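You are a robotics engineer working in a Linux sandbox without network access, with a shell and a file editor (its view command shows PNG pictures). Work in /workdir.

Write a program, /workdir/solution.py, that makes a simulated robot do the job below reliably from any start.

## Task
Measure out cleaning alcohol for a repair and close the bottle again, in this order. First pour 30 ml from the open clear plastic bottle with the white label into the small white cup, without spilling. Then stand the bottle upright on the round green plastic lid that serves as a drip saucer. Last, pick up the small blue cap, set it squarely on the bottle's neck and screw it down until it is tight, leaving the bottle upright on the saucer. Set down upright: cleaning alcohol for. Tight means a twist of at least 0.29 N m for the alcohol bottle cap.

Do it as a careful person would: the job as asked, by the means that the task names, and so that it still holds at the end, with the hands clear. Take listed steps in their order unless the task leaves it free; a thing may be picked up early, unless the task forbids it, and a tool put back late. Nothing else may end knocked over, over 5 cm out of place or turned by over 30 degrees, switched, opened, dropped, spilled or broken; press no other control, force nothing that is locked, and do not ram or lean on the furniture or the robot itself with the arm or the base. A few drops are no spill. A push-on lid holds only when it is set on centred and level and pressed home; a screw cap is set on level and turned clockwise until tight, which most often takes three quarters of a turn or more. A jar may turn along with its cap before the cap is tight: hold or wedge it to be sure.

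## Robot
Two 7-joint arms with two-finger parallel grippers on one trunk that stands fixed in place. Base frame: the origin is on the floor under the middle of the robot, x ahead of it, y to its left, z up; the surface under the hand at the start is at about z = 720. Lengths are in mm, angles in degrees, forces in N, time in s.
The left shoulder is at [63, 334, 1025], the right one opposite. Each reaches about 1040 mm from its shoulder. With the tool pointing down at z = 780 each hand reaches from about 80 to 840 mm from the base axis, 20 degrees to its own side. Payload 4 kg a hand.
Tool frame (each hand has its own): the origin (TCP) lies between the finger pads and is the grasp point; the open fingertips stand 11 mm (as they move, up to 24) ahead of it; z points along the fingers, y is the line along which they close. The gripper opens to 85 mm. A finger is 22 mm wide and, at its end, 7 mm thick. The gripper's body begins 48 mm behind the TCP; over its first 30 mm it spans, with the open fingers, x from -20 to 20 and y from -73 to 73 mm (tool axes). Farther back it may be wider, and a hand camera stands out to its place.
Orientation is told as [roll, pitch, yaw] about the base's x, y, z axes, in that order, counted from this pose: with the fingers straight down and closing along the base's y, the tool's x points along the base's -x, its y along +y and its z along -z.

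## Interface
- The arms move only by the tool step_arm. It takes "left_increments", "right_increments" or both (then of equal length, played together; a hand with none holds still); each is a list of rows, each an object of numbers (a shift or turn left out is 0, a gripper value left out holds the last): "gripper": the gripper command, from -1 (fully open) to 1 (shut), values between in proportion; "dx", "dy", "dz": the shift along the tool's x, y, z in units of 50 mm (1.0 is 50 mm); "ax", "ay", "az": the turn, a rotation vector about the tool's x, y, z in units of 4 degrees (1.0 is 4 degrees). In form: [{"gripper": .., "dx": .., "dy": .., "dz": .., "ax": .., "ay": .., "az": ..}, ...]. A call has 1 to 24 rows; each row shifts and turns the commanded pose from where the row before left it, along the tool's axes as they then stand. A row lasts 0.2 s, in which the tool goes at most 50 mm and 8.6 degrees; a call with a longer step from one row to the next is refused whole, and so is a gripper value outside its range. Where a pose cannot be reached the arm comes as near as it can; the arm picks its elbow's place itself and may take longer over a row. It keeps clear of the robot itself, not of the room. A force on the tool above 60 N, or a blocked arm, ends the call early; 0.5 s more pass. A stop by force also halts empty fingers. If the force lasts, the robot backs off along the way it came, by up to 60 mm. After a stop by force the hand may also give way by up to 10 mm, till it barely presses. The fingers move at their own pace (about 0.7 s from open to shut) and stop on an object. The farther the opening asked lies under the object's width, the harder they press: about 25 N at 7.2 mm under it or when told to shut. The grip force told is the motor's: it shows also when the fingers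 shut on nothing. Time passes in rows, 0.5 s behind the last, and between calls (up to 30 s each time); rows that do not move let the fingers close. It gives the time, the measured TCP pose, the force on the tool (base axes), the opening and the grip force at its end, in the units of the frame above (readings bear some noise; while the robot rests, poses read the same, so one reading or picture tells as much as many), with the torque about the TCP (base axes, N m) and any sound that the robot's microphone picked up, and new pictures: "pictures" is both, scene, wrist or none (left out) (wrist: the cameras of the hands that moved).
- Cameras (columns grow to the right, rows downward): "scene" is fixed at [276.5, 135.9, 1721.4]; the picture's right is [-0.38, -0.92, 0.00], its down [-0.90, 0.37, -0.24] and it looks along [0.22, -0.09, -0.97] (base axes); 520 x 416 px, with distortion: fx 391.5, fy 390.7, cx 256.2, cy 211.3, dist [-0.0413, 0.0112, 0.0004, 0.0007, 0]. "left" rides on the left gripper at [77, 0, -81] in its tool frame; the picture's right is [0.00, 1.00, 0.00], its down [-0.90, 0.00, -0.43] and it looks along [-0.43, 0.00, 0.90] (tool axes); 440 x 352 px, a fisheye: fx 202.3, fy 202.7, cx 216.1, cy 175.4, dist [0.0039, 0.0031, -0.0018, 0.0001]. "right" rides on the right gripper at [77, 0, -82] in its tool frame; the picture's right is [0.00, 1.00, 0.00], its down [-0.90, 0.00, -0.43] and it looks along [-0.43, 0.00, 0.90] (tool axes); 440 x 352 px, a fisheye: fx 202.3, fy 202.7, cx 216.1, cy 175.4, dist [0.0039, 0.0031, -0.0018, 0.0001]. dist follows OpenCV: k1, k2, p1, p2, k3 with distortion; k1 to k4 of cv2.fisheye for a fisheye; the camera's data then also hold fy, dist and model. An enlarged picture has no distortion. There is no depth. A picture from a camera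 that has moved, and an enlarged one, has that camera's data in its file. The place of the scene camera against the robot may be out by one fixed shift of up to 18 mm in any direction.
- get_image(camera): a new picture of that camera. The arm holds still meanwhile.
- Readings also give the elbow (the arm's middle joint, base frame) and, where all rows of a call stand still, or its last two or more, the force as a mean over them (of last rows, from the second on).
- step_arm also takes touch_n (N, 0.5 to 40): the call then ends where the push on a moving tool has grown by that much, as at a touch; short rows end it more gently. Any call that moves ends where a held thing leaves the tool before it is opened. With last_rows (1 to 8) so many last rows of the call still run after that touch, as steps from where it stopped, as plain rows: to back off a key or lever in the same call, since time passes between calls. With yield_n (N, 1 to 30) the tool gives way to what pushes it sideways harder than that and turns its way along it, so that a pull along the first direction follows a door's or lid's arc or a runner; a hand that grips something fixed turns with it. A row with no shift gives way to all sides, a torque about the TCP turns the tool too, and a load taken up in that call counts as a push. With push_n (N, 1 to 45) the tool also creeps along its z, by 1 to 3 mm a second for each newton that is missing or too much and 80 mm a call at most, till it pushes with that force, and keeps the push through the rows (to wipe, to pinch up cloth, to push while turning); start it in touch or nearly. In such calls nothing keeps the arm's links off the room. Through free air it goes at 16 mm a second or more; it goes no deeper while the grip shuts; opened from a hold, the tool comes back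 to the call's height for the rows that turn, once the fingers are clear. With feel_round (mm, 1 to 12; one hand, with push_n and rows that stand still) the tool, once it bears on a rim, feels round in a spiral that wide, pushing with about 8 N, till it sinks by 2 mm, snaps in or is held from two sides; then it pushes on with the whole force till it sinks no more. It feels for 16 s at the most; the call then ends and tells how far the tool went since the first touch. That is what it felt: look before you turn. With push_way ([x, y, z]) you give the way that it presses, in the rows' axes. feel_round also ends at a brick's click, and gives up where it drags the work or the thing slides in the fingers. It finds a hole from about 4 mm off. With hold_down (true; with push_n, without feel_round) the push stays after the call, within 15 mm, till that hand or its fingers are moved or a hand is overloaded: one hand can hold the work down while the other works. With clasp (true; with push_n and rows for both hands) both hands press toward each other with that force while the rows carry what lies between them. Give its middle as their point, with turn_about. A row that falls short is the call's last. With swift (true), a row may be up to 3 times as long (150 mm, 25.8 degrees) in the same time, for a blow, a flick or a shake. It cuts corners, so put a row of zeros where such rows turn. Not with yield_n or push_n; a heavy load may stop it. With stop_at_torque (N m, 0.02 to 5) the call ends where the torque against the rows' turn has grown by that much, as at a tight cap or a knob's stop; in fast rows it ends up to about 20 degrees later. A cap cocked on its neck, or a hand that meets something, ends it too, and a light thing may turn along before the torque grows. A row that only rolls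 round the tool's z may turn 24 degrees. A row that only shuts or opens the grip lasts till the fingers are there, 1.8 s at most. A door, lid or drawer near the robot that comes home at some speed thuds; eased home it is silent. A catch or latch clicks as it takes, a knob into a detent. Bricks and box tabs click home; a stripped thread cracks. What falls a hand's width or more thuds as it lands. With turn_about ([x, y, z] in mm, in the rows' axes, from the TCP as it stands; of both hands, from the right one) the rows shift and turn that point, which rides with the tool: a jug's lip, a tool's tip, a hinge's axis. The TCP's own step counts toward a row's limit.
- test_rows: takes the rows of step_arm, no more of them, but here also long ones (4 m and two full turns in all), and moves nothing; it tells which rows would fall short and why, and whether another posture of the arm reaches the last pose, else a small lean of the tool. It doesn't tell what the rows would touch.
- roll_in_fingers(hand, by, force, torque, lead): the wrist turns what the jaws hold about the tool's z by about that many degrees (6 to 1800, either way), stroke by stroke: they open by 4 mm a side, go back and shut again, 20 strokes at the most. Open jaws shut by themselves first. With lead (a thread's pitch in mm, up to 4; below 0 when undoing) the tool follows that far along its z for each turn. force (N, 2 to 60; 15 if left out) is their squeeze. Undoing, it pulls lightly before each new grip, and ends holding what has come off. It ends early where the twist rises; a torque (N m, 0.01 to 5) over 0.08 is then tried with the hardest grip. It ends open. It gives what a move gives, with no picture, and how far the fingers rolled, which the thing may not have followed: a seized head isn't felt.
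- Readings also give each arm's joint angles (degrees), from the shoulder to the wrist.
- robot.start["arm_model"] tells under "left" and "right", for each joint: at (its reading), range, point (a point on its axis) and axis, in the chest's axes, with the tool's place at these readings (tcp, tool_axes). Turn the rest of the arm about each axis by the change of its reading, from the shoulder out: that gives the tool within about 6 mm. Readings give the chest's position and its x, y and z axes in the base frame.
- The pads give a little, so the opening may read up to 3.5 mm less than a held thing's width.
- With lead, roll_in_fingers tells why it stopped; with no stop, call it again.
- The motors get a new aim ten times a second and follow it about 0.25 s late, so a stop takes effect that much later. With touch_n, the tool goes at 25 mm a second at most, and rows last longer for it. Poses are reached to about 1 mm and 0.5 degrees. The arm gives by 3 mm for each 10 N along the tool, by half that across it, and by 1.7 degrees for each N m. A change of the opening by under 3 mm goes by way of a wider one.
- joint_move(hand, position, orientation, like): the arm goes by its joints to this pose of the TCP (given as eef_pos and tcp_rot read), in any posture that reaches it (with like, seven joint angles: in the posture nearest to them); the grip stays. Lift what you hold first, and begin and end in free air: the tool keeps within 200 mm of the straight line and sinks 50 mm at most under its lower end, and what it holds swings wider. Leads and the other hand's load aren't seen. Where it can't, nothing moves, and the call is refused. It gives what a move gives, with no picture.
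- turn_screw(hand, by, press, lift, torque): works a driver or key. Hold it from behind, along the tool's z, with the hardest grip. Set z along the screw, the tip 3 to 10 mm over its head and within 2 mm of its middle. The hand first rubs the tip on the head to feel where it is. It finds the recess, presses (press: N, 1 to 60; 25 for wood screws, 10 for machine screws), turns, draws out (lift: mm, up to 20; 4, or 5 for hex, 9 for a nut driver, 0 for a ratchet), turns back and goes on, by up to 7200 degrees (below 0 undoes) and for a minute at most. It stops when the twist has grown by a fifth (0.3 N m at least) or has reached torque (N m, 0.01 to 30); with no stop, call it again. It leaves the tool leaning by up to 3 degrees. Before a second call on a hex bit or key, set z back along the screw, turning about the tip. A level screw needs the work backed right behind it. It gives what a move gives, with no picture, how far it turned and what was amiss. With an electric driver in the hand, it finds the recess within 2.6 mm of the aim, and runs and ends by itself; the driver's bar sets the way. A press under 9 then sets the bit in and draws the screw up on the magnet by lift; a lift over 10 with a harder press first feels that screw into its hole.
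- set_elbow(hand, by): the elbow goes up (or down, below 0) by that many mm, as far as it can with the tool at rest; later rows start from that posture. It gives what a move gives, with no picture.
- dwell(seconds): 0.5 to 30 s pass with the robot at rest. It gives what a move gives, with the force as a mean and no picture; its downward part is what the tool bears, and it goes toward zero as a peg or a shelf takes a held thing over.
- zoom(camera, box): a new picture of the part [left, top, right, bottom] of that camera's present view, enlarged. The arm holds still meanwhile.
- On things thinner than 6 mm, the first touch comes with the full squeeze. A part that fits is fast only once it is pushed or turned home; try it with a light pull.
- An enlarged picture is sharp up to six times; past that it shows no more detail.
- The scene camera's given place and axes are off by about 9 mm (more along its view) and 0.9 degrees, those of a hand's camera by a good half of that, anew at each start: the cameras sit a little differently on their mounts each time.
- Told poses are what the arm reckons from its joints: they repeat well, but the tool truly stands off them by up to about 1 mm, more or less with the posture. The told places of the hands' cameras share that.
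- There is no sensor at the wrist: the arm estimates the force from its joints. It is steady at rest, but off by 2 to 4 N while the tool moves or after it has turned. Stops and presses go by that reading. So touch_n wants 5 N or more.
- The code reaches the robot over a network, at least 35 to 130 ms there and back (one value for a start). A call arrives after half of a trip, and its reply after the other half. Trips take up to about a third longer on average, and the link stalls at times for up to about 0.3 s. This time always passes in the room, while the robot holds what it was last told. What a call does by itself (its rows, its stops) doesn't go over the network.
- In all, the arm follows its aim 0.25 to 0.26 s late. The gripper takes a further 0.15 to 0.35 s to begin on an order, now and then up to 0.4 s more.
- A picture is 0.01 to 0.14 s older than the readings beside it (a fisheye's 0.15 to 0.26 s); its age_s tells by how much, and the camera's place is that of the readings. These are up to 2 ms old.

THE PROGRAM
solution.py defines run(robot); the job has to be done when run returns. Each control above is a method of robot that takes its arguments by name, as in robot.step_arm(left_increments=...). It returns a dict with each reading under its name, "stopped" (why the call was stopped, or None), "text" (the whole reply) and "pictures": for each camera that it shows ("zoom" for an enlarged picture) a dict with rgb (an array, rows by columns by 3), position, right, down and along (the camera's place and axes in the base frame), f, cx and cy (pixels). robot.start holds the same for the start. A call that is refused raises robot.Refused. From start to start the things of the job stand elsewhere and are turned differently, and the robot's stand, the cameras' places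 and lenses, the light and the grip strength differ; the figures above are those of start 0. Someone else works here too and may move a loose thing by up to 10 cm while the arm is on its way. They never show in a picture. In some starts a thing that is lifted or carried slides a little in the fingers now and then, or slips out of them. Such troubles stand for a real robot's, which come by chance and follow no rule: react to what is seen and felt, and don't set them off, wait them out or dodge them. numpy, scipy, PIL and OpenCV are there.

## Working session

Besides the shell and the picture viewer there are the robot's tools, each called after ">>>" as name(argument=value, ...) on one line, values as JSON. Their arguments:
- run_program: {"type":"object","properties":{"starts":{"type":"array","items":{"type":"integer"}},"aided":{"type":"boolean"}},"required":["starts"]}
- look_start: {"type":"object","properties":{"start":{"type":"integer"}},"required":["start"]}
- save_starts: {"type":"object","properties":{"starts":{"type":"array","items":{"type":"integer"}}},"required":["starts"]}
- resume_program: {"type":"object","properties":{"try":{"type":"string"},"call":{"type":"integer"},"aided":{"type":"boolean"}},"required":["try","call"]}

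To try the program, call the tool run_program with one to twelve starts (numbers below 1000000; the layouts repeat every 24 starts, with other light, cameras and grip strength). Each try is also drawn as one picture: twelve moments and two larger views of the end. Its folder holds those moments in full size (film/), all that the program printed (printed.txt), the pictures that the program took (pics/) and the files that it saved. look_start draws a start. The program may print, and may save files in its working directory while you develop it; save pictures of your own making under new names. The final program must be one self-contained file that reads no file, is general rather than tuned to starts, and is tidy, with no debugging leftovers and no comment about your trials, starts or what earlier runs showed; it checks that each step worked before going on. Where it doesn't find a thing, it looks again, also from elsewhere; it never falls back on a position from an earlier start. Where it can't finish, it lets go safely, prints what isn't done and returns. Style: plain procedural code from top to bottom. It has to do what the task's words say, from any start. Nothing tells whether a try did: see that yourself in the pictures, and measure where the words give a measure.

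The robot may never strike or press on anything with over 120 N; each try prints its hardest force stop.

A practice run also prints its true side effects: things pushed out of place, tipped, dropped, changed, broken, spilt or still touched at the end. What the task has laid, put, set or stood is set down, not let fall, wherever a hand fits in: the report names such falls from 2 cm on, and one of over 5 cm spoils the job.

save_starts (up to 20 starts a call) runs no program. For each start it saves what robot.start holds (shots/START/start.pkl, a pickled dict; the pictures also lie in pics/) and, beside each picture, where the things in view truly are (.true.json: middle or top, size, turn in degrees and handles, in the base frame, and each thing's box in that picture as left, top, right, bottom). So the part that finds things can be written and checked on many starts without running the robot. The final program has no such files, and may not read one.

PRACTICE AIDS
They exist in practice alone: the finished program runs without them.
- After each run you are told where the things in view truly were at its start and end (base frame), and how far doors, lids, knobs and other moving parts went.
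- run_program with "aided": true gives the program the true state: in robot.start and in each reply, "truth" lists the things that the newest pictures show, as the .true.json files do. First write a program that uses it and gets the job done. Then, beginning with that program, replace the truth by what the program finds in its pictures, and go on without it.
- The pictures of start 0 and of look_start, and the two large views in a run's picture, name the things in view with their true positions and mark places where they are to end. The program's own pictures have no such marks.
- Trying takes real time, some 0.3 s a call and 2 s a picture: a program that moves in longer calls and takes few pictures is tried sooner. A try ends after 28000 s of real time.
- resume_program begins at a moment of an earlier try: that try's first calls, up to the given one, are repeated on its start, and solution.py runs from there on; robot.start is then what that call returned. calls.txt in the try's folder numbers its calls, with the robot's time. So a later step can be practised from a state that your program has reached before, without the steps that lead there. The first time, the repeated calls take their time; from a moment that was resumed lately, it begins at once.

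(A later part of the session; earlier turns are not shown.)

```bash
cd /workdir; cat dev/p6_cap.py dev/p7_main.py
```

```text
# ---------------------------------------------------------------- fetching the cap

def pinch_pose(place, heading, dip):
    """The hand's pose with the lowest part of the fingertips at a place."""
    axes = aim(heading, dip)
    return place - axes @ [np.clip((dip - 90) / 3.3, -11, 11), 0, 23], axes


def pinch_way(place, heading, dip):
    """Stops on the way down to a pinch of the cap."""
    grip, axes = pinch_pose(place, heading, dip)
    stops = [(grip + UP * 20 - axes[:, 2] * 70, axes), (grip + UP * 14, axes), (grip, axes)]
    return [aloft(*stops[0]), *stops, (grip + UP * 15, axes)]


def pinch_cap(hand, options, obstacles):
    """Pinch the cap, lightly since its flat edge is easily squeezed out; lift it and return the rest of the way."""
    for _ in range(4):
        set_opening(hand, PINCH_OPENING)
        _, (grip, axes), *state["trail"] = come_near(hand, "cap", options, obstacles, 2)
        move_exactly(hand, grip + UP * 10, axes)
        if not touch_down(hand, 17):
            raise RuntimeError("the fingertips did not come down beside the cap")
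        say("touch", pose(hand)[0] - grip)
        press(hand, 7, [{}] * 4 + [{"gripper": gripper_value(CAP_WIDTH - 1)}] + [{}] * 5)
        say("pinched", pose(hand)[0] - grip, reading(hand, "opening"), reading(hand, "grasp_force"))
        if not play(hand, rows_through(hand, [(grip + UP * 17, axes)], 4, 1)) and holds(hand, CAP_WIDTH):
            return state["trail"]
    raise RuntimeError("the fingers did not get hold of the cap")


def lay_cap_down(hand):
    if not touch_down(hand, 36):
        raise RuntimeError("the cap did not come down on the table")
    shift(hand, UP * 1.5)
    set_opening(hand, 45)
    shift(hand, UP * 30, step=8)


def put_cap_back(hand):
    """Lay the held cap down where it is, or, if it has been raised, back where it was."""
    if pose(hand)[0][2] > TABLE + 55:
        nearest = np.argmin([norm(position - pose(hand)[0]) for position, _ in state["trail"]])
        shift(hand, UP * max(state["trail"][nearest][0][2] - pose(hand)[0][2], 0), step=8)
        move(hand, *state["trail"][nearest::-1], step=20)
    lay_cap_down(hand)


def rim_gap(place, heading):
    """How far the fingertips stay from the saucer's rim when they come down around a place."""
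    tips = place + grid(np.zeros(3), (10, 25, 0), 5) @ aim(heading, 90).T
    return np.abs(norm(flat(tips - places["saucer"]), axis=1) - RIM_RADIUS).min()


def spots_for_cap():
    """A few roomy spots near the cap, well within the right hand's reach and on its side of the saucer."""
    spots = grid(TABLE_MIDDLE, (260, 400, 0), 20)
    room = np.minimum(room_at(spots) + 50, room_at(spots, "bottle", "cup", "saucer"))
    away = norm(spots - places["cap"], axis=1)
    lacks = [125 - room, 50 - away, np.abs(capping_reach(spots) - 550) - 100,
             (spots[:, 1] - places["saucer"][1] + 60) / 5]
    return spots[np.argsort(away + 8 * np.maximum(lacks, 0).sum(axis=0))[:30:10]]


def relaying_options(hand):
    """Ways to take the cap to a roomy spot; an upturned one is there tipped beyond upright."""
    turn_over = state["upturned"] and not cap_at_saucer()
    for rank, spot in enumerate(spots_for_cap()):
        ahead = outward(hand, spot)
        for turn in range(-165, 166, 15):
            heading = outward(hand, places["cap"]) + turn
            cost = rank / 5 + abs(turn) / 400 + (hand == "left") / 5
            for dip, offset in ((45, 0), (30, 0), (65, 0), (90, 0), (90, 6), (90, -6)):
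                place = places["cap"] + towards(heading) * offset
                way = [pinch_pose(spot + UP * 15, ahead, dip), pinch_pose(spot + UP * 90, ahead, 90)]
                extra = 2 + abs(dip - 45) / 150 + abs(offset) / 15 + max(7 - rim_gap(place, heading), 0) / 3
                yield cost + extra, pinch_way(place, heading, dip) + way
            for aside in (-140, -90, 90, 140) if turn_over else ():
                way = [pinch_pose(spot + UP * height, ahead + spin, dip) for height, spin, dip in
                       ((15, 0, 30), (25, 0, 90), (25, aside, 90), (18, aside, 135), (90, aside, 90))]
                yield cost + abs(aside) / 1000, pinch_way(places["cap"], heading, 30) + way


def cap_at_saucer():
    return norm(flat(places["cap"] - places["saucer"])) < SIZES["saucer"][0] + 30


def relay_cap():
    obstacles = partial(posts, "bottle", "cup")
    clear_hands()
    if cap_at_saucer() or not any(best_of(hand, relaying_options(hand), obstacles()) for hand in ("right", "left")):
        free_saucer()
    for hand in ("right", "left"):
        set_opening(hand, PINCH_OPENING)
    hand = handiest(relaying_options, obstacles(), "get at the cap")
    *way, lookout = pinch_cap(hand, relaying_options, obstacles)
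    move(hand, *way, step=15)
    lay_cap_down(hand)
    places["cap"] = flat(lookout[0]) + UP * TABLE
    move(hand, lookout)
    if not settle(hand, "cap"):
        raise RuntimeError("the cap is not where it was laid")
    clear_hands()


def at_rim(heading, side, outside, height):
    """The hand's pose with the cap over the saucer's rim, or outside it, to one side of the bottle."""
    place = places["saucer"] + towards(heading + side * 120) * (RIM_RADIUS + outside)
    return pinch_pose(place + UP * height, heading, CAP_DIP)


def picking_options(holder, hand):
    """Ways to pick up the cap and take it past the saucer's rim to the neck, crosswise to the holding hand."""
    obstacles, picks, ends = around_holder(holder), [], []
    for turn in range(-120, 121, 15):
        picks.append((abs(turn) / 300, pinch_way(places["cap"], outward(hand, places["cap"]) + turn, CAP_DIP)))
    for turn in range(-30, 46, 15):
        heading = heading_of(holder[1][:, 2]) + 90 + turn
        before = [pinch_pose(places["bottle"] - towards(heading) * back + UP * 140, heading, CAP_DIP)
                  for back in (60, 0)]
        ends += [(abs(turn) / 150 + side / 3, [*(at_rim(heading, side, 35, up) for up in (15, 143)), *before])
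                 for side in (-1, 1)]
    for (cost, pick), (extra, end) in product(*(ranked(hand, part, obstacles) for part in (picks, ends))):
        yield cost + extra + norm(turn_between(pick[-1][1], end[0][1])) / 300, pick + end


def screwing_way(holder, top):
    """Stops on the way down over the cap, and the end of a stroke of the wrist."""
    heading = heading_of(holder[1][:, 2]) + 90
    return [(top + UP * 100 - towards(outward("right", top)) * 60, aim(heading, 90)),
            *((top + UP * 45, aim(heading - turn, 90)) for turn in (0, 100))]


def around_holder(holder):
    """The obstacles for the right hand while the left one holds the bottle."""
    centres, radii = arm_balls("left", *holder, postures("left", *holder)[1])
    return posts("bottle", "cup") + list(zip(centres, radii, centres[:, 2] + radii))


def holding_options(hand):
    """Ways to take hold of the bottle on the saucer that leave room to fetch the cap and to turn it."""
    for turn in range(-90, 91, 10):
        ways = list(ranked(hand, grasp_ways(turn, 8, 52, 10), posts("cup")))
        if ways:
            cost, way = ways[0]
            obstacles = around_holder(way[-1])
            ease = rate("right", screwing_way(way[-1], places["bottle"] + UP * CAPPED_HEIGHT), obstacles)[0]
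            if ease > 0 and not state["capped"]:
                pick = best_of("right", picking_options(way[-1], "right"), obstacles)
                cost, ease = (cost + pick[0], min(ease, rate("right", pick[1], obstacles)[0])) if pick else (0, 0)
            if ease > 0:
                yield cost - ease, way


def ready_cap():
    """Shift the cap, or turn it over, until it lies the right way up where it can be picked up."""
    for _ in range(5):
        if not state["upturned"] and not cap_at_saucer():
            stand_bottle_on_saucer()
            set_opening("right", PINCH_OPENING)
            if best_of("left", holding_options("left"), posts("cup")):
                return
        relay_cap()
    raise RuntimeError("the cap did not come to lie ready")


def deepen_grip():
    """Press the cap on the saucer's rim, so that it slides well up between the pads, and squeeze it."""
    position, axes = pose("right")
    if not sight("right", "saucer"):
        raise RuntimeError("the right camera does not show the saucer")
    over = at_rim(heading_of(axes[:, 2]), np.sign((places["saucer"] - position) @ axes[:, 1]), 0, 14)
    move_exactly("right", *over)
    touched = touch_down("right", 14)
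    say("rim", pose("right")[0] - over[0])
    press("right", 18, [{}] * 6 + [{"gripper": gripper_value(CAP_WIDTH - 4.1)}] + [{}] * 4)
    say("pressed", pose("right")[0] - over[0], reading("right", "opening"), reading("right", "grasp_force"))
    sunk = over[0][2] - pose("right")[0][2]
    move_exactly("right", *over, step=4)
    move("right", (position, axes), step=12)
    if not (touched and sunk > 9 and holds("right", CAP_WIDTH)) or lean_of(see_held_cap("right")[1]) > 10:
        raise RuntimeError("the cap did not slide squarely up between the fingers")


def pick_up_cap():
    holder = pose("left")
    way = pinch_cap("right", partial(picking_options, holder), partial(around_holder, holder))
    if state["upturned"]:
        raise RuntimeError("the cap is upside down")
    move("right", way[1], step=15)
    deepen_grip()
    move("right", *way[2:-1], step=20)


# ---------------------------------------------------------------- screwing the cap on

def see_part(camera, shape, foot):
    """Find the neck, or the cap while it is off the table; return the middle of its top and its axis."""
    name, height, lean = ("neck", NECK_HEIGHT, 0.01) if shape is NECK else ("cap", CAP_HEIGHT, 8)
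    picture = close_up(camera, foot, 14, height, margin=14)
    found = picture and locate(picture, shape, foot, (9, 9, 4.5), 2, lean)
    if not found or found["score"] < (0.33 if shape is NECK else 0.55):
        raise RuntimeError(f"the {camera} camera does not show the {name}")
    return found["place"] + found["axes"][:, 2] * height, found["axes"][:, 2]


def held_cap_top():
    position, axes = pose("right")
    return position + axes @ [-11, 0, 23] + UP * CAP_DEPTH


def see_held_cap(camera):
    call("dwell", seconds=0.5)
    if not holds("right", CAP_WIDTH):
        raise RuntimeError("the cap has left the fingers")
    return see_part(camera, LIFTED_CAP if camera == "right" else CAP_SKIRT, held_cap_top() - UP * CAP_HEIGHT)


def seat_cap():
    """Line the cap up with the neck, each camera judging across its view, and lower it onto the thread."""
    top = see_held_cap("right")[0]
    from_above, mouth = (see_part(camera, NECK, places["bottle"] + UP * (MOUTH_HEIGHT - NECK_HEIGHT))[0]
                         for camera in ("right", "left"))
    say("seen", top - held_cap_top(), from_above - mouth)
    position, axes = pose("right")
    position += flat(from_above - top) + UP * (mouth[2] + 4 + CAP_HEIGHT - held_cap_top()[2])
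    along, across = unit(flat(pose("left")[1][:, 2])), pose("left")[1][:, 1]
    for nudge in (0, 1.5, -3, 4.5, -6):
        position = position + along * nudge
        for _ in range(4):
            move_exactly("right", position, axes)
            top, axis = see_held_cap("left")
            aside = (mouth - top) @ across
            say("aside", aside, "along", (mouth - top) @ along, "lean", lean_of(axis), top - held_cap_top())
            if abs(aside) < 0.6 and lean_of(axis) < 1.5:
                break
            righting = rotation(np.degrees(np.cross(axis, UP)))
            position, axes = top + across * aside + righting @ (position - top), righting @ axes
        hover = pose("right")[0][2]
        touched = touch_down("right", 20)
        standing = top[2] - (hover - pose("right")[0][2]) - mouth[2]
        say("standing", standing, held_cap_top() - places["bottle"])
        if touched and 4.7 < standing < 8.5 and holds("right", CAP_WIDTH):
            press("right", 5, [{}] * 3)
            set_opening("right", 45)
            state["capped"] = True
            shift("right", UP * 25, step=8)
            return
    raise RuntimeError("the cap did not settle on the thread")


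def see_seated_cap():
    call("dwell", seconds=0.5)
    return see_part("left", LIFTED_CAP, places["bottle"] + UP * (CAPPED_HEIGHT - CAP_HEIGHT))


def tighten_cap():
    """Take the seated cap deep between the fingers and turn it until it is tight."""
    top = see_seated_cap()[0]
    way = screwing_way(pose("left"), top)
    axes = way[0][1]
    swing("right", way)
    move("right", way[1])
    for twist in TIGHT_TWISTS:
        set_opening("right", 45)
        move_exactly("right", top + UP * 14, axes)
        stopped = call("roll_in_fingers", hand="right", by=540, force=15, torque=twist, lead=3)["stopped"]
        set_opening("right", 45)
        move("right", (top + UP * 45, pose("right")[1]), (top + UP * 45, axes), step=8)
        top, axis = see_seated_cap()
        say("tight", top - places["bottle"], lean_of(axis))
        if "rose to the torque" in (stopped or "") and lean_of(axis) < 3:
            state["tight"] = True
            print(f"The cap sits squarely and took a twist of {twist} N m.")
            return
    raise RuntimeError("the cap did not become tight")


def close_bottle():
    if not state["capped"]:
        ready_cap()
    stand_bottle_on_saucer()
    close_on_bottle(holding_options)
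    if not state["capped"]:
        pick_up_cap()
        seat_cap()
    tighten_cap()
    clear_hands()


# ---------------------------------------------------------------- the job

def clear_hands():
    """Set down whatever is held, and take the open hands to their rests."""
    for hand in ("right", "left"):
        if holds(hand, CAP_WIDTH) and not state["capped"]:
            put_cap_back(hand)
        if hand == "left" and holds(hand, BOTTLE_WIDTH) and state["grip"]:
            put_bottle_aside()
        if hand == "left" and (holds(hand, BOTTLE_WIDTH) or state["grip"]):
            let_go_of_bottle()
        rise(hand)
        if reading(hand, "opening") < FULL_OPENING - 5:
            set_opening(hand, FULL_OPENING)
        park(hand)


def look_around():
    clear_hands()
    pictures = survey("left") + survey("right")
    find_again(*(name for name in SHAPES if name not in places))
    chart_room(pictures)


def tidy_up():
    """Put the saucer back, and make sure that the closed bottle still stands on it."""
    return_saucer()
    find_again("saucer", "bottle")
    stand_bottle_on_saucer()
    clear_hands()


def succeeds(*actions):
    try:
        for action in actions:
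            action()
    except (RuntimeError, state["robot"].Refused) as trouble:
        print(f"Trouble: {trouble}")
        return False
    return True


def run(robot):
    cameras = ("scene", "left", "right")
    places.clear()
    state.update(robot=robot, now=robot.start, views={}, grip=None, home=None, trail=[],
                 upturned=False, capped=False, tight=False,
                 mounts=dict.fromkeys(cameras, np.zeros(6)), doubts=dict.fromkeys(cameras, 8.0))
    wide_view("scene")
    steps = [(look_around, "finding the things"), (fetch_saucer, "getting the saucer within reach"),
             (pour, "pouring 30 ml into the cup"), (stand_bottle_on_saucer, "standing the bottle on the saucer"),
             (close_bottle, "screwing the cap tight"), (tidy_up, "leaving the saucer in its place")]
    afresh = [clear_hands, partial(find_again, "saucer", "bottle", "cup", "cap")]
    for count, (step, _) in enumerate(steps):
        for retry in range(ATTEMPTS):
            state["retry"] = retry
            if succeeds(*afresh if count and retry else [], step):
                break
        else:
            succeeds(clear_hands, return_saucer)
            print("Not done:", ", ".join(purpose for _, purpose in steps[count:]))
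            return
    print("The job is done.")
```

```bash
cd /workdir; cat dev/p2_vision.py dev/p3_find.py
```

```text
# ---------------------------------------------------------------- pictures and outlines

def project(picture, points):
    """Pixels of points in the base frame."""
    offset = points - picture["position"]
    x, y, z = (offset @ picture[axis] for axis in ("right", "down", "along"))
    off_axis = np.hypot(x, y) + 1e-9
    if picture.get("model") == "fisheye":
        radius, terms = np.arctan2(off_axis, z), picture["dist"]
    else:
        radius, terms = off_axis / np.maximum(z, 1), picture.get("dist", [])[:2]
    scale = radius * (1 + sum(k * radius ** (2 * i + 2) for i, k in enumerate(terms))) / off_axis
    return np.stack([picture["f"] * x * scale + picture["cx"],
                     picture.get("fy", picture["f"]) * y * scale + picture["cy"]], axis=-1)


def inside(picture, pixels, margin=3):
    return ((pixels > margin) & (pixels < np.array(picture["rgb"].shape[1::-1]) - 1 - margin)).all(axis=-1)


def sample(image, pixels):
    """Interpolated values of an image with several channels."""
    where = pixels.reshape(-1, 2).T[::-1]
    values = [map_coordinates(image[..., i], where, order=1, mode="nearest") for i in range(image.shape[2])]
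    return np.stack(values, axis=-1).reshape(*pixels.shape[:-1], image.shape[2])


def tones(picture, blur=1.0):
    """Brightness, blueness and greenness on a log scale, so that shadows leave the last two alone."""
    smooth = cv2.GaussianBlur(picture["rgb"].astype(np.float32), (0, 0), blur)
    red, green, blue = np.moveaxis(np.log(smooth + 10), 2, 0)
    return np.dstack([(red + green + blue) / 6, blue - (red + green) / 2, green - red])


def ring(radius, height, angles):
    return np.column_stack([radius * np.cos(angles), radius * np.sin(angles), np.full(len(angles), height)])


def outline(shape, eye):
    """Points and directions of the edges that a thing shows to an eye in its own frame."""
    if "edges" in shape:
        return shape["edges"]
    corners = np.array(shape["profile"], float)
    sides = np.diff(corners, axis=0)
    normals = np.array([(0, -1), *(sides[:, ::-1] * [1, -1]), (0, 1)])
    away, bearing = np.hypot(*eye[:2]), np.arctan2(eye[1], eye[0])
    angles = np.linspace(-np.pi, np.pi, 60, endpoint=False)
    arcs, points, directions = [], [], []
    for (radius, height), below, above in zip(corners, normals, normals[1:]):
        to_eye = np.column_stack([away * np.cos(angles) - radius, np.full(60, eye[2] - height)])
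        if below[0] * above[1] > below[1] * above[0]:
            arcs.append((radius, height, angles[(to_eye @ below) * (to_eye @ above) < 0]))
    arcs = [arc for arc in arcs if (*arc[:2], True) not in shape["rings"] and arc[1] != shape.get("cut")]
    arcs += [(radius, height, angles[whole | (away * np.cos(angles) > radius)])
             for radius, height, whole in shape["rings"]]
    for radius, height, seen in arcs:
        points.append(ring(radius, height, seen + bearing))
        directions.append(ring(1, 0, seen + bearing + np.pi / 2))
    for corner, side in zip(corners, sides):
        grazing = (corner[0] + side[0] / side[1] * (eye[2] - corner[1])) / (away + 1e-9)
        count = int(norm(side) / np.clip(corners[-1].prod() / 180, 0.8, 4))
        if abs(grazing) < 1 and count:
            for spoke in ring(1, 0, bearing + np.arccos(grazing) * np.array([1, -1])):
                plane = np.array([spoke, UP])
                points.append((corner + np.outer(np.arange(0.5, count) / count, side)) @ plane)
                directions.append(np.tile(unit(side) @ plane, (count, 1)))
    return np.vstack(points), np.vstack(directions)


def across_edges(picture, points, directions):
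    """Pixels of edge points and the edges' normals in the picture."""
    pixels = project(picture, points)
    along = unit(project(picture, points + 0.1 * directions) - pixels)
    return pixels, along[..., ::-1] * [1, -1]


def edge_field(picture, blur):
    """For each pixel, how clearly there is an edge, as a vector of twice its normal's angle."""
    down, right = np.gradient(tones(picture, blur) * (blur + 1), axis=(0, 1))
    total = (right ** 2 + down ** 2).sum(axis=2) + 0.03 ** 2
    return np.dstack([(right ** 2 - down ** 2).sum(axis=2) / total, 2 * (right * down).sum(axis=2) / total])


def agreement(picture, field, points, directions):
    """How well the picture's edges run along an outline, 1 at best."""
    pixels, normals = across_edges(picture, points, directions)
    doubled = np.stack([normals[..., 0] ** 2 - normals[..., 1] ** 2, 2 * normals.prod(axis=-1)], axis=-1)
    return ((sample(field, pixels) * doubled).sum(axis=-1) * inside(picture, pixels)).mean(axis=-1)


def nearest_edges(image, pixels, normals, reach):
    """The clearest edge near each pixel, along its normal, and a weight for it."""
    steps = np.arange(-reach - 0.25, reach + 0.3, 0.25)
    lines = pixels[:, None] + steps[:, None] * normals[:, None]
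    along = (normals[:, ::-1] * [1, -1])[:, None]
    values = np.mean([sample(image, lines + aside * along) for aside in (-2, 0, 2)], axis=0)
    slope = norm(values[:, 2:] - values[:, :-2], axis=2) * 2
    peak = (slope >= np.roll(slope, 1, 1)) & (slope >= np.roll(slope, -1, 1))
    peak[:, [0, -1]] = False
    strength = peak * slope / (slope + 0.02) * np.exp(-(steps[1:-1] / reach) ** 2)
    return pixels + steps[1:-1][strength.argmax(axis=1), None] * normals, strength.max(axis=1)


def fit(picture, shape, place, axes=np.eye(3), rise=0.2, lean=0.01):
    """Snap an outline to the picture's edges, with so much play in height (mm) and lean (degrees)."""
    image = tones(picture)
    play_room = np.array([20, 20, rise, lean, lean])
    change = np.zeros(5)

    def stand(values):
        return place + values[:3], rotation([*values[3:], 0]) @ axes

    def misfit(values):
        foot, frame = stand(values)
        gaps = ((project(picture, foot + points @ frame.T) - edges) * normals).sum(axis=1)
        return np.r_[np.arcsinh(gaps * 2) / np.hypot(1, gaps / 2) ** 0.5 * weights, 3 * values / play_room]

    for reach in (6, 4, 3, 2):
        foot, frame = stand(change)
        points, directions = outline(shape, (picture["position"] - foot) @ frame)
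        pixels, normals = across_edges(picture, foot + points @ frame.T, directions @ frame.T)
        edges, weights = nearest_edges(image, pixels, normals, reach)
        weights *= inside(picture, pixels)
        change = least_squares(misfit, change).x
    foot, frame = stand(change)
    points = points @ frame.T
    score = agreement(picture, edge_field(picture, 1.0), foot + points, directions @ frame.T)
    return {"place": foot, "axes": frame, "score": score, "picture": picture,
            "edges": (points, edges, normals, weights)}


def best_match(picture, field, shape, guesses, axes=np.eye(3)):
    """Score and place of the guess at which an outline agrees best with the picture."""
    points, directions = outline(shape, (picture["position"] - guesses.mean(axis=0)) @ axes)
    every = len(points) // 60 + 1
    scores = agreement(picture, field, guesses[:, None] + points[::every] @ axes.T, directions[::every] @ axes.T)
    return scores.max(), guesses[scores.argmax()], axes


def grid(middle, reach, step):
    """Points around a middle, as far out along x, y and z as given."""
    lines = [np.arange(-round(extent / step), round(extent / step) + 1) * step for extent in reach]
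    return middle + np.stack(np.meshgrid(*lines, indexing="ij"), axis=-1).reshape(-1, 3)


def locate(picture, shape, guess, reach, rise, lean=0.01):
    """Find an upright thing within reach (x, y, z) of a guess, with a further play of rise in height."""
    blur = max(2.5, 0.7 * picture["f"] / norm(guess - picture["position"]))
    guess = best_match(picture, edge_field(picture, blur), shape, grid(guess, reach, 1.5))[1]
    farther = np.linspace(-2 * rise, 2 * rise, 9)[:, None, None] * unit(guess - picture["position"])
    guesses = (grid(guess, (3, 3, 0), 0.6) + farther).reshape(-1, 3)
    guess = best_match(picture, edge_field(picture, blur / 2), shape, guesses)[1]
    fits = [fit(picture, shape, guess + UP * higher, rise=2 * rise, lean=lean) for higher in (-1.4, 0, 1.4)]
    return max(fits, key=lambda found: found["score"])


def locate_in_fingers(picture, shape, foot, frame, tool):
    """Find a held thing that may have slid over the pads and swung about the line between them."""
    top = shape["profile"][-1][1]
    for blur, reach, step, swings in ((3.0, (24, 0, 21), 1.5, range(-15, 16, 3)),
                                      (1.5, (1.5, 1, 1.5), 0.5, range(-2, 3))):
        field = edge_field(picture, blur)
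        tops = foot + frame[:, 2] * top + grid(np.zeros(3), reach, step) @ tool.T
        frames = [rotation(tool[:, 1] * angle) @ frame for angle in swings]
        _, foot, frame = max((best_match(picture, field, shape, tops - axes[:, 2] * top, axes) for axes in frames),
                             key=lambda match: match[0])
    return fit(picture, shape, foot, frame, rise=20, lean=5)


# ---------------------------------------------------------------- finding the things

def camera_axes(picture):
    return np.column_stack([picture[axis] for axis in ("right", "down", "along")])


def posed(picture, position, axes):
    return dict(picture, position=position, right=axes[:, 0], down=axes[:, 1], along=axes[:, 2])


def trued(picture, mount):
    """A picture with its camera's told pose put right by a shift and a turn in the camera's axes."""
    position, axes = picture.setdefault("told", (picture["position"], camera_axes(picture)))
    return posed(picture, position + axes @ mount[:3], axes @ rotation(mount[3:]))


def wide_view(camera):
    picture = trued(call("get_image", camera=camera)["pictures"][camera], state["mounts"][camera])
    state["views"][camera] = picture, None if camera == "scene" else pose(camera)
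    return picture


def present_view(camera):
    """The camera as it now stands, without taking a picture."""
    picture, then = state["views"][camera]
    if then is None:
        return picture
    position, axes = pose(camera)
    turn = axes @ then[1].T
    return posed(picture, position + turn @ (picture["position"] - then[0]), turn @ camera_axes(picture))


def close_up(camera, foot, radius, height, margin=10, axes=np.eye(3)):
    """An enlarged picture of a cylinder, or None where its middle is out of view."""
    view = present_view(camera)
    centre = foot + axes[:, 2] * height / 2
    if not inside(view, project(view, centre), 12) or unit(centre - view["position"]) @ view["along"] < 0.55:
        return None
    rims = np.vstack([ring(radius + margin, level, np.linspace(0, 2 * np.pi, 16))
                      for level in (-margin / 2, height + margin / 2)])
    rays = (foot + rims @ axes.T - view["position"]) @ camera_axes(view)
    slopes = rays / rays[:, 2:]
    middle = (slopes.max(axis=0) + slopes.min(axis=0)) / 2
    half = np.maximum(np.ptp(slopes, axis=0) / 2, 36 / view["f"] * (middle @ middle))
    corners = middle + half * [(-1, -1, 0), (-1, 1, 0), (1, -1, 0), (1, 1, 0)]
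    pixels = project(view, view["position"] + 100 * corners @ camera_axes(view).T)
    box = np.clip(np.sort(pixels, axis=0)[1:3], 0, view["rgb"].shape[1::-1])
    reply = call("zoom", camera=camera, box=box.round().astype(int).ravel().tolist())
    return trued(reply["pictures"]["zoom"], state["mounts"][camera])


def tint_match(picture, name):
    """For each pixel, how much its tint is that of a thing, and that of what it may stand on."""
    image = tones(picture)
    pixels = project(picture, grid(TABLE_MIDDLE, (*TABLE_REACH, 0), 10))
    table = sample(image, pixels[inside(picture, pixels)])
    image -= np.median(table[table[:, 0] > np.percentile(table[:, 0], 90) - 0.3], axis=0)
    tints = np.array([PATCHES[name][2], (0, 0), (0, 0) if name == "saucer" else PATCHES["saucer"][2]])
    gaps = (image[:, :, None, 1:] - tints) / (0.35 * np.abs(tints) + [0.06, 0.025])
    match = np.exp(-(gaps ** 2).sum(axis=3) / 2) * (image[..., :1] > (-1.1 if name == "cap" else -0.75))
    return np.dstack([match[..., 0], match[..., 1:].max(axis=2)])


def candidates(picture, name, middle, reach):
    """Places around a middle where a patch of a thing's size and tint stands out, the best first."""
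    height, radius, _ = PATCHES[name]
    spots = grid(middle, (*(np.array(reach) + 2 * radius), 0), 4)
    pixels = project(picture, spots + UP * height)
    charts = sample(tint_match(picture, name), pixels).T * inside(picture, pixels, 0)
    thing, table = charts.reshape(2, len(np.unique(spots[:, 0])), -1)
    away = np.hypot(*np.mgrid[-25:26, -25:26]) * 4
    core, around = (mask / mask.sum() for mask in (away < radius, np.abs(away - SIZES[name][0] - 16) < 8))
    chart = cv2.filter2D(thing, -1, core - around) * cv2.filter2D(table, -1, around)
    peaks = (chart == cv2.dilate(chart, np.ones((21, 21)))) & (chart > 0.08)
    order = np.argsort(-chart[peaks])
    return [spot for spot in spots[peaks.ravel()][order] if (np.abs(spot - middle)[:2] <= reach).all()]


def wears_cap(bottle):
    """Whether a bottle that was found is much bluer at its mouth than at its shoulder."""
    spots = bottle["place"] + np.array([ring(9, height, np.arange(0, 6.3, 0.3)) for height in (113, 80)])
    mouth, shoulder = sample(tones(bottle["picture"]), project(bottle["picture"], spots))[..., 1]
    return np.percentile(mouth, 25) - np.median(shoulder) > 0.27


def examine(camera, name, guess, reach):
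    """Enlarge a guessed place; if the thing's outline fits there, note where and how it stands."""
    picture = close_up(camera, guess, SIZES[name][0] + reach / 2, SIZES[name][1])
    if not picture:
        return None
    fitted = partial(locate, picture, guess=guess, reach=(reach, reach, 0), rise=state["doubts"][camera])
    found, form = fitted(SHAPES[name]), {}
    if name == "bottle":
        form = {"capped": wears_cap(found)}
        found = fitted(CAPPED_BOTTLE) if form["capped"] else found
    if name == "cap":
        upturned = fitted(UPTURNED_CAP)
        lead = np.subtract(*(one["score"] - abs(one["place"][2] - guess[2]) / 70 for one in (upturned, found)))
        form = {"upturned": lead > 0} if abs(lead) > 0.04 else {}
        found = upturned if lead > 0.04 else found
    if found["score"] < LEAST_SCORES[name]:
        return None
    raised = name != "saucer" and "saucer" in places and norm(flat(found["place"] - places["saucer"])) < 45
    places[name] = flat(found["place"]) + UP * (TABLE + SAUCER_FLOOR * raised)
    state.update(form)
    return found


def search(camera, name, middle, reach, picture=None):
    """Examine the likeliest places of a thing, other than where another one is known to stand."""
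    others = [place for other, place in places.items() if {other, name} == {"bottle", "cup"}]
    spots = [spot for spot in candidates(picture or wide_view(camera), name, middle, reach)
             if all(norm(spot - place) > 40 for place in others)]
    for spot in spots[:3]:
        found = examine(camera, name, spot, 21)
        if found:
            return found
    return None


def sight(camera, name):
    """See a thing where it last stood, or else near by."""
    return (examine(camera, name, places[name], 6 + 2 * state["doubts"][camera])
            or search(camera, name, places[name], (140, 140)))


def see_fingertips(hand, picture):
    position, axes = pose(hand)
    corners = np.array([FINGERTIP, FINGERTIP * [1, -1, 1]]) @ axes.T
    points = np.linspace(corners[:, :-1], corners[:, 1:], 7)
    edges = points[1:-1].reshape(-1, 3), unit(points[2:] - points[:-2]).reshape(-1, 3)
    return dict(locate(picture, {"edges": edges}, position, (24, 24, 24), 2), known=position)


def sighting_error(found, place, mount):
    """How far a sighting misses a place with the camera so mounted, in units of its uncertainty."""
    points, told = found["edges"][0], found["picture"]
    camera, middle = trued(told, mount), points.mean(axis=0)
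    ray = camera_axes(camera) @ camera_axes(told).T @ (found["place"] + middle - told["position"])
    gap = camera["position"] + ray - middle - place
    depth_weight = 0.7 * np.ptp(points, axis=0).max() / norm(ray)
    return (gap - (1 - depth_weight) * unit(ray) * (gap @ unit(ray))) * 500 / norm(ray)


def true_up(hand, tips, sightings):
    """Work out how a hand's camera sits on its mount, from the fingertips and the things' sightings."""
    if sum(map(len, sightings.values())) < 5 or tips["score"] < 0.6:
        raise RuntimeError(f"the {hand} camera shows too little")

    def misfit(values):
        errors = [sighting_error(found, [*spot, TABLE], values[:6])
                  for series, spot in zip(sightings.values(), values[6:].reshape(-1, 2)) for found in series]
        return np.concatenate([values[:6] / MOUNT_PLAY, sighting_error(tips, tips["known"], values[:6]), *errors])

    offset = (tips["known"] - tips["place"]) @ camera_axes(tips["picture"])
    values = np.concatenate([state["mounts"][hand] + [*offset, 0, 0, 0], *(places[name][:2] for name in sightings)])
    for loss in ("soft_l1", "cauchy"):
        values = least_squares(misfit, values, loss=loss, f_scale=3).x
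    state["mounts"][hand], state["doubts"][hand] = values[:6], 1.5
    for name, spot in zip(sightings, values[6:].reshape(-1, 2)):
        if norm(spot - places[name][:2]) < 25:
            places[name] = np.array([*spot, TABLE])


def lookouts(hand):
    side = np.sign(shoulder(hand)[1])
    return [(np.array([x, y * side, z]), aim(heading * side, dip)) for x, y, z, heading, dip in LOOKOUTS]


def look_out(hand, lookout):
    swing(hand, [lookout])
    call("dwell", seconds=0.5)


def survey(hand):
    """Look over the table from several sides, find the things and true up the camera on them."""
    sightings, pictures, tips = {name: [] for name in SHAPES}, [], []
    for lookout in lookouts(hand):
        look_out(hand, lookout)
        pictures.append(wide_view(hand))
        tips.append(see_fingertips(hand, pictures[-1]))
        for name in SHAPES:
            found = (name in places and examine(hand, name, places[name], 30)
                     or search(hand, name, TABLE_MIDDLE, TABLE_REACH, pictures[-1]))
            sightings[name] += [found] if found else []
    park(hand)
    true_up(hand, max(tips, key=lambda found: found["score"]),
            {name: series for name, series in sightings.items() if len(series) > 1})
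    return [trued(picture, state["mounts"][hand]) for picture in pictures]


def unseen(camera, names):
    """Those of some things that a camera shows neither at their places nor elsewhere on the table."""
    return [name for name in names if not (name == "cap" and state["capped"]
                                           or name in places and examine(camera, name, places[name], 15)
                                           or search(camera, name, TABLE_MIDDLE, TABLE_REACH))]


def find_again(*names):
    """Search the whole table from the lookouts of both hands, and last with the scene camera."""
    for hand in ("left", "right"):
        for lookout in lookouts(hand):
            if names:
                look_out(hand, lookout)
                names = unseen(hand, names)
        park(hand)
    for name in unseen("scene", names):
        raise RuntimeError(f"the {name} is nowhere to be seen")


def chart_room(pictures):
    """Chart how far each spot of the table is from its edge and from things that are not of the job."""
    spots = grid(TABLE_MIDDLE, (*TABLE_REACH, 0), 4)
    votes, weights = np.full((2, len(spots)), 1e-20)
    for picture in pictures:
        shade = np.uint8(tones(picture, 0.6)[..., 0] * 90)
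        specks = cv2.dilate(cv2.absdiff(shade, cv2.medianBlur(shade, 9)), np.ones((3, 3)))
        table = cv2.blur(tint_match(picture, "saucer")[..., 1], (15, 15))
        pixels = project(picture, spots)
        speck, on_table = sample(np.dstack([specks, table]), pixels).T
        weight = inside(picture, pixels) * (on_table > 0.5) / norm(spots - picture["position"], axis=1) ** 4
        votes, weights = votes + weight * (speck > 4.5), weights + weight
    for place, radius, top in posts(*places):
        gap = norm(spots - place, axis=1) - radius
        votes[(gap < 25) | (gap < 40 + (top - TABLE) / 2) & (weights > 1e-19)] = 0
    free = np.uint8(votes < 0.6 * weights).reshape(len(np.unique(spots[:, 0])), -1)
    state["room"] = 4 * cv2.distanceTransform(free, cv2.DIST_L2, 5).T[..., None]


def room_at(spots, *names):
    """The free radius around spots of the table, with the named things in the way too."""
    room = sample(state["room"], ((spots - TABLE_MIDDLE)[..., :2] + TABLE_REACH) / 4)[..., 0]
    for place, radius, _ in posts(*names):
        room = np.minimum(room, norm(flat(spots - place), axis=-1) - radius)
    return room


def settle(hand, name):
    """Look at a thing until it is twice seen at the same place, or twice not seen."""
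    last = sight(hand, name)
    for _ in range(8):
        call("dwell", seconds=0.5)
        found = sight(hand, name)
        if not (found or last) or found and last and norm(flat(found["place"] - last["place"])) < 1.2:
            return found
        last = found
    return None


def set_out(hand, options, obstacles, name):
    """Go to the beginning of the best way that the arm can follow from there, and return that way."""
    for _, way in islice(ranked(hand, options, obstacles), 6):
        swing(hand, way)
        if in_reach(hand, way[1:]):
            return way
    raise RuntimeError(f"the {hand} arm has no free way to the {name}")


def come_near(hand, name, options, obstacles, looks):
    """Follow the best way to a thing through its first stops, looking at each; return the rest of it."""
    for _ in range(5):
        planned = places[name]
        way = set_out(hand, options(hand), obstacles(), name)
        for count, (position, axes) in enumerate(way[1:looks + 1], 1):
            move(hand, (position + places[name] - planned, axes), step=20)
            found = settle(hand, name)
            if not found or norm(places[name] - planned) > 10:
                move(hand, *way[:count][::-1])
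                break
        else:
            return [(position + places[name] - planned, axes) for position, axes in way[looks:]]
        if not found:
            break
    raise RuntimeError(f"the {name} could not be seen from near by")
```

```bash
cd /workdir; cat dev/p4_slide.py dev/p5_bottle.py
```

```text
# ---------------------------------------------------------------- sliding the saucer into reach and back

def next_stops(goals, others):
    """The ends of the first legs of the saucer's best routes, of one or two legs, to any of some goals."""
    if not len(goals):
        raise RuntimeError("there is no room for the saucer within reach")
    start, radius = places["saucer"], SIZES["saucer"][0]
    stops = np.vstack([goals, grid((start + goals.mean(axis=0)) / 2, (200, 200, 0), 50)])
    stops = stops[norm(stops - start, axis=1) > 15, None]
    room = np.minimum(*(room_at(np.linspace(ends, stops, 21)[1:], *others).min(axis=0) for ends in (start, goals)))
    rest = norm(goals - stops, axis=2)
    costs = norm(stops - start, axis=2) + rest + 150 * (rest > 0) + 15 * np.maximum(radius + 25 - room, 0)
    costs = np.where(room > radius, costs, np.inf).min(axis=1)
    return [stops[i, 0] for i in np.argsort(costs)[:24:4] if np.isfinite(costs[i])]


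def sliding_options(stroke, goals, others, hand):
    start = places["saucer"]
    for rank, stop in enumerate(next_stops(goals, others)):
        travel = unit(stop - start)
        for turn in range(-70, 71, 10):
            heading = outward(hand, (start + stop) / 2) + turn
            side = travel if stroke is PULL else -towards(heading)
            slant = 1 - abs(towards(heading) @ travel) if stroke is PULL else 12 * (1 + side @ travel)
            for extra, dip in enumerate(stroke["dips"] if slant <= 1 else ()):
                axes = aim(heading, dip)
                first, last = (place + side * offset - axes @ [-11, 0, stroke["lead"]]
                               for place, offset in zip((start, stop), stroke["offsets"]))
                away = UP * 80 - towards(heading) * 50
                way = [(position, axes) for position in
                       (first + away, first + UP * 20, first + UP * 3, last + UP * 3, last + away)]
                yield rank / 8 + abs(turn) / 300 + (slant + extra) / 3, [aloft(*way[0]), *way]


def slide_saucer(stroke, goals, others):
    """Slide the saucer with the fingertips, by one leg of its route to one of some goals."""
    options, obstacles = partial(sliding_options, stroke, goals, others), partial(posts, *others)
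    hand = handiest(options, obstacles(), "slide the saucer")
    set_opening(hand, stroke["opening"])
    _, first, last, away = (position for position, _ in come_near(hand, "saucer", options, obstacles, 2))
    if state["home"] is None:
        state["home"] = places["saucer"]
    if not touch_down(hand, 27) or abs(pose(hand)[0][2] - first[2] + 2) > 5:
        raise RuntimeError("the fingertips did not come down at the saucer")
    say("touch", pose(hand)[0] - first)
    position, axes = pose(hand)
    position += UP * stroke["lift"]
    travel = unit(last - first)
    move(hand, (position, axes), (position + travel * 25, axes), step=3)
    places["saucer"] = places["saucer"] + last - first - travel * np.ptp(stroke["offsets"])
    move(hand, (position + last - first, axes), step=6)
    shift(hand, UP * 20 - travel * 12, step=6)
    move(hand, (away, axes), step=15)
    set_opening(hand, FULL_OPENING)
    if not settle(hand, "saucer"):
        raise RuntimeError("the saucer is not where it was slid to")
    park(hand)


def capping_reach(spots):
    return norm(flat(spots - shoulder("right")), axis=-1)


def fetch_saucer():
    """Pull the saucer to where the right hand can stand upright over it, unless it lies there."""
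    others = ("bottle", "cup", "cap")
    for _ in range(8):
        if capping_reach(places["saucer"]) < CAPPING_REACH:
            return
        spots = grid(TABLE_MIDDLE, (220, 300, 0), 20)
        roomy = (room_at(spots, *others) > 85) & (room_at(spots, "cup", "cap") > 105)
        slide_saucer(PULL, spots[roomy & (capping_reach(spots) < CAPPING_REACH - 20)], others)
    raise RuntimeError("the saucer did not come within reach")


def return_saucer():
    """Push the saucer, with the closed bottle on it, back to where it lay."""
    for _ in range(8):
        if state["home"] is None or norm(places["saucer"] - state["home"]) < 25:
            return
        spots = grid(state["home"], (12, 12, 0), 12)
        merits = np.minimum(room_at(spots, "cup"), 75) - 0.1 * norm(spots - state["home"], axis=1)
        riding = on_saucer()
        slide_saucer(PUSH, spots[[merits.argmax()]], ["cup"] if riding else ["cup", "bottle"])
        if riding:
            places["bottle"] = places["saucer"] + BOTTLE_STAND
    raise RuntimeError("the saucer did not get back to its place")


# ---------------------------------------------------------------- taking and carrying the bottle

def grasp_ways(turn, dip, height, behind):
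    """Costs and stops of the ways to a grip round the standing bottle."""
    heading = outward("left", places["bottle"]) + turn
    for extra, approach in enumerate(APPROACHES):
        stops = [(places["bottle"] - towards(heading) * (behind + back) + UP * (height + up), aim(heading, dip))
                 for back, up in approach]
        yield abs(turn) / 200 + extra / 2, [aloft(*stops[0]), *stops]


def lifting_options(hand):
    onward = flat(TABLE_MIDDLE) + UP * TRAVEL_HEIGHT, aim(outward(hand, TABLE_MIDDLE), 15)
    for turn in range(-110, 111, 10):
        for extra, height in enumerate((50, 62)):
            for cost, way in grasp_ways(turn, 15, height, 3):
                yield cost + extra, [*way, way[1], onward]


def close_on_bottle(options):
    move_exactly("left", *come_near("left", "bottle", options, partial(posts, "cup"), 3)[0])
    set_opening("left", 57)
    set_opening("left", 0)
    if not holds("left", BOTTLE_WIDTH):
        let_go_of_bottle()
        raise RuntimeError("the fingers did not close on the bottle")


def let_go_of_bottle():
    set_opening("left", 57)
    set_opening("left", FULL_OPENING)
    state["grip"] = None
    position, axes = pose("left")
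    back = -unit(flat(axes[:, 2]))
    ways = [[(position + back * 6 + UP * 45, axes), (position + back * far + UP * 90, axes)] for far in (70, 30)]
    move("left", *ways[0 if rate("left", [pose("left"), *ways[0]], [])[0] > 0 else 1], step=12)


def note_grip(foot, axis):
    """Keep the bottle's pose in the tool frame, where the pads hold it midway between them."""
    position, axes = pose("left")
    foot, axis = np.array([foot - position, axis]) @ axes * [1, 0, 1]
    across = np.array([0.0, -1.0, 0.0])
    state["grip"] = foot, np.column_stack([np.cross(across, unit(axis)), across, unit(axis)])


def held_bottle():
    """The held bottle's foot and axes; their x lies along the hand's heading."""
    position, axes = pose("left")
    return position + axes @ state["grip"][0], axes @ state["grip"][1]


def hand_for(foot, frame):
    axes = frame @ state["grip"][1].T
    return foot - axes @ state["grip"][0], axes


def upright_at(foot):
    """The hand's pose with the bottle upright on a given foot, at the present heading."""
    return hand_for(foot, rotation(UP * heading_of(held_bottle()[1][:, 0])))


def see_held_bottle():
    """Measure anew how the bottle sits in the fingers."""
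    foot, frame = held_bottle()
    picture = holds("left", BOTTLE_WIDTH) and close_up("left", foot, *SIZES["bottle"], axes=frame)
    shape = CAPPED_BOTTLE if state["capped"] else SHAPES["bottle"]
    found = picture and locate_in_fingers(picture, shape, foot, frame, pose("left")[1])
    if not found or found["score"] < LEAST_SCORES["bottle"]:
        raise RuntimeError("the bottle is not seen in the fingers")
    note_grip(found["place"], found["axes"][:, 2])


def well_held():
    """Whether the bottle still sits about where the fingers took it."""
    foot, frame = state["grip"]
    ahead, _, height = -foot @ frame
    return abs(ahead + 3) < 7 and 38 < height < 65 and abs(lean_of(frame[:, 2]) - 105) < 8


def take_bottle():
    """Have the bottle in a good grip, setting it down first if it has slid."""
    if state["grip"] and not well_held():
        put_bottle_aside()
    if not state["grip"]:
        close_on_bottle(lifting_options)
        note_grip(places["bottle"], UP)
        see_held_bottle()


def carrying_options(goal, onward):
    """Ways to carry the upright bottle to a pose of the hand: low where possible, or else over things."""
    foot = held_bottle()[0]
    goal_height = (goal[0] + goal[1] @ state["grip"][0])[2]
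    for height, back, aside in CARRY_WAYS:
        lifted = upright_at(flat(foot) + UP * (TABLE + height))
        over = goal[0] + UP * (TABLE + height - goal_height), goal[1]
        axes = rotation(UP * (heading_of(goal[1][:, 2]) - heading_of(lifted[1][:, 2])) / 2) @ lifted[1]
        halfway = (lifted[0] + over[0]) / 2 - unit(flat(axes[:, 2])) * back + axes[:, 1] * aside, axes
        yield height / 70 + np.hypot(back, aside) / 700, [pose("left"), lifted, halfway, over, goal, *onward]


def carry(options, purpose):
    """Carry the bottle by the best of some options, and return what else that option tells."""
    foot = held_bottle()[0]
    obstacles = posts("cup") + [post for post in posts("saucer") if norm(flat(post[0] - foot)) > 95]
    for _, way, *rest in islice(ranked("left", options, obstacles), 12):
        if in_reach("left", way[1:]):
            move("left", way[1], step=6, turn=2)
            move("left", *way[2:4], step=14, turn=4)
            see_held_bottle()
            return rest
    raise RuntimeError(f"the left arm has no free way to {purpose}")


def set_bottle_down(spot):
    """Bring the bottle upright over a spot near by, sink until it stands, and let go."""
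    foot = held_bottle()[0]
    level = UP * max(foot[2], TABLE + 20)
    move("left", upright_at(flat(foot) + level), upright_at(flat(spot) + level), step=10, turn=2)
    for _ in range(3):
        see_held_bottle()
        move("left", upright_at(spot + UP * 9), step=6, turn=2)
        touched = touch_down("left", 16)
        see_held_bottle()
        foot, frame = held_bottle()
        if touched and foot[2] < spot[2] + 3.5 and lean_of(frame[:, 2]) < 4:
            places["bottle"] = flat(foot) + UP * spot[2]
            let_go_of_bottle()
            return
    raise RuntimeError("the bottle did not come to stand")


def put_bottle_aside(leftward=0):
    wanted = flat(held_bottle()[0]) + [0, leftward, TABLE]
    spots = grid(wanted, (120, 120, 0), 30)
    options = [(cost + norm(spot - wanted) / 100, way, spot)
               for spot in spots[room_at(spots, "cup", "saucer", "cap") > 50]
               for cost, way in carrying_options(upright_at(spot + UP * 18), [])]
    set_bottle_down(*carry(options, "a free spot"))


def standing_options():
    """Ways to a stop beside the saucer, from where it can be seen."""
    for turn in range(-75, 76, 15):
        heading = outward("left", places["saucer"]) + turn
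        frame = rotation(UP * heading)
        over = hand_for(places["saucer"] + BOTTLE_STAND, frame)
        for side in (-50, 50):
            beside = hand_for(places["saucer"] - towards(heading + side) * 120 + UP * 18, frame)
            ease = rate("left", [beside, over], posts("cup"))[0]
            for cost, way in carrying_options(beside, [(over[0] + UP * 90, over[1])]) if ease > 0 else ():
                yield cost + abs(turn) / 200 - ease, way


def stand_bottle_on_saucer():
    """Have the bottle standing on the saucer, and within reach as long as it is to be capped."""
    for _ in range(6):
        if capping_reach(places["saucer"]) > CAPPING_REACH + 5 and not state["tight"]:
            free_saucer()
            fetch_saucer()
        if on_saucer() and not state["grip"]:
            return
        take_bottle()
        planned = places["saucer"]
        carry(standing_options(), "the saucer")
        see_from_carry("saucer")
        if norm(places["saucer"] - planned) < 10:
            set_bottle_down(places["saucer"] + BOTTLE_STAND)
            if not (settle("left", "bottle") and sight("left", "saucer")):
                raise RuntimeError("the bottle is not seen standing on the saucer")
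    raise RuntimeError("the bottle did not get onto the saucer")


def free_saucer():
    """Stand the bottle on the table, on the side away from the cap if it comes off the saucer."""
    if on_saucer() and not state["grip"]:
        take_bottle()
        put_bottle_aside(170 if places["cap"][1] < places["saucer"][1] + 70 else -170)
    clear_hands()


def on_saucer():
    return norm(flat(places["bottle"] - places["saucer"])) < 20


def see_from_carry(name):
    """See a thing from the hand that carries the bottle, or else with the scene camera."""
    if not (settle("left", name) or search("scene", name, TABLE_MIDDLE, TABLE_REACH)):
        raise RuntimeError(f"the {name} is no longer where it was")


# ---------------------------------------------------------------- pouring

def pouring_pose(heading, side, tilt):
    """The hand's pose with the bottle tilted to one side of the heading, towards the cup."""
    ahead = towards(heading + side)
    tilted = rotation(np.cross(UP, ahead) * tilt)
    back, height = (np.interp(tilt, LIP_WAY[:, 0], column) for column in LIP_WAY.T[1:])
    lip = places["cup"] - towards(heading + 55 * np.sign(side)) * back + UP * height
    return hand_for(lip - tilted @ (ahead * MOUTH_RADIUS + UP * MOUTH_HEIGHT), tilted @ rotation(UP * heading))


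def pouring_options():
    for turn in range(-120, 121, 15):
        heading = outward("left", places["cup"]) + turn
        for side in (-80, -65, 65, 80):
            tilting = [pouring_pose(heading, side, tilt) for tilt in (0, 45, 92)]
            ease = rate("left", tilting, [])[0]
            for cost, way in carrying_options(tilting[0], []) if ease > 0 else ():
                yield cost + abs(turn) / 300 - abs(side) / 50 - ease, way, heading, side


def tilt_bottle(heading, side, end, turn):
    start = lean_of(held_bottle()[1][:, 2])
    tilts = np.linspace(start, end, int(abs(end - start) / turn) + 2)[1:]
    move("left", *(pouring_pose(heading, side, tilt) for tilt in tilts), step=12)


def cup_volume():
    """The liquid in the cup in ml, from the height at which its tint ends on the far wall."""
    picture = close_up("left", places["cup"], *SIZES["cup"], margin=4)
    found = picture and locate(picture, SHAPES["cup"], places["cup"], (4.5, 4.5, 0), 1)
    if not found or found["score"] < LEAST_SCORES["cup"]:
        raise RuntimeError("the cup is no longer seen in its place")
    heights = np.arange(0, 45, 0.25)
    radii = np.interp(heights, *CUP_INSIDE)
    far_side = np.radians(heading_of(found["place"] - picture["position"])) + np.linspace(-0.5, 0.5, 41)
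    wall = found["place"] + np.array([ring(radius, height, far_side) for radius, height in zip(radii, heights)])
    tint = sample(tones(picture, 1.5), project(picture, wall))[..., 1:].sum(axis=2)
    fall = gaussian_filter1d(np.median(tint[:-8] - tint[8:], axis=1), 1.5)
    level = heights[4:-4][fall.argmax()] if fall.max() > 0.022 else 0
    return np.pi * (radii[(heights > CUP_FLOOR) & (heights <= level)] ** 2).sum() * 0.25 / 1000


def trickle(heading, side, limit, volume):
    """Tilt on up to a limit while watching the cup, until the dose is in or the flow has had its time."""
    # A rippling surface reads about 2 ml low.
    enough = max(DOSE - 2, volume + 1.5)
    tilt_bottle(heading, side, 72, 5)
    for tilt in [*np.linspace(75, limit, 7), *[None] * 8]:
        before, volume = volume, cup_volume()
        if volume + np.clip(volume - before, 0, 2) >= enough:
            return
        if tilt:
            see_held_bottle()
            tilt_bottle(heading, side, tilt, 1)
        else:
            call("dwell", seconds=0.5)


def pour():
    limit = FLOW_TILT + (DOSE + 1) / FLOW_PER_DEGREE
    for _ in range(10):
        take_bottle()
        planned = places["cup"]
        heading, side = carry(pouring_options(), "the cup")
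        see_from_carry("cup")
        see_held_bottle()
        if norm(places["cup"] - planned) > 10 or not well_held():
            continue
        move("left", pouring_pose(heading, side, 0), step=10, turn=2)
        volume = cup_volume()
        if volume < DOSE - 2:
            try:
                trickle(heading, side, limit, volume)
            finally:
                tilt_bottle(heading, side, 0, 3.5)
            call("dwell", seconds=1)
            volume = cup_volume()
            see_held_bottle()
        if volume >= DOSE - 2:
            print(f"The cup holds {volume:.1f} ml.")
            return
        limit += min(0.7 * (DOSE - volume) / FLOW_PER_DEGREE, 3)
    raise RuntimeError("the dose did not get into the cup")
```

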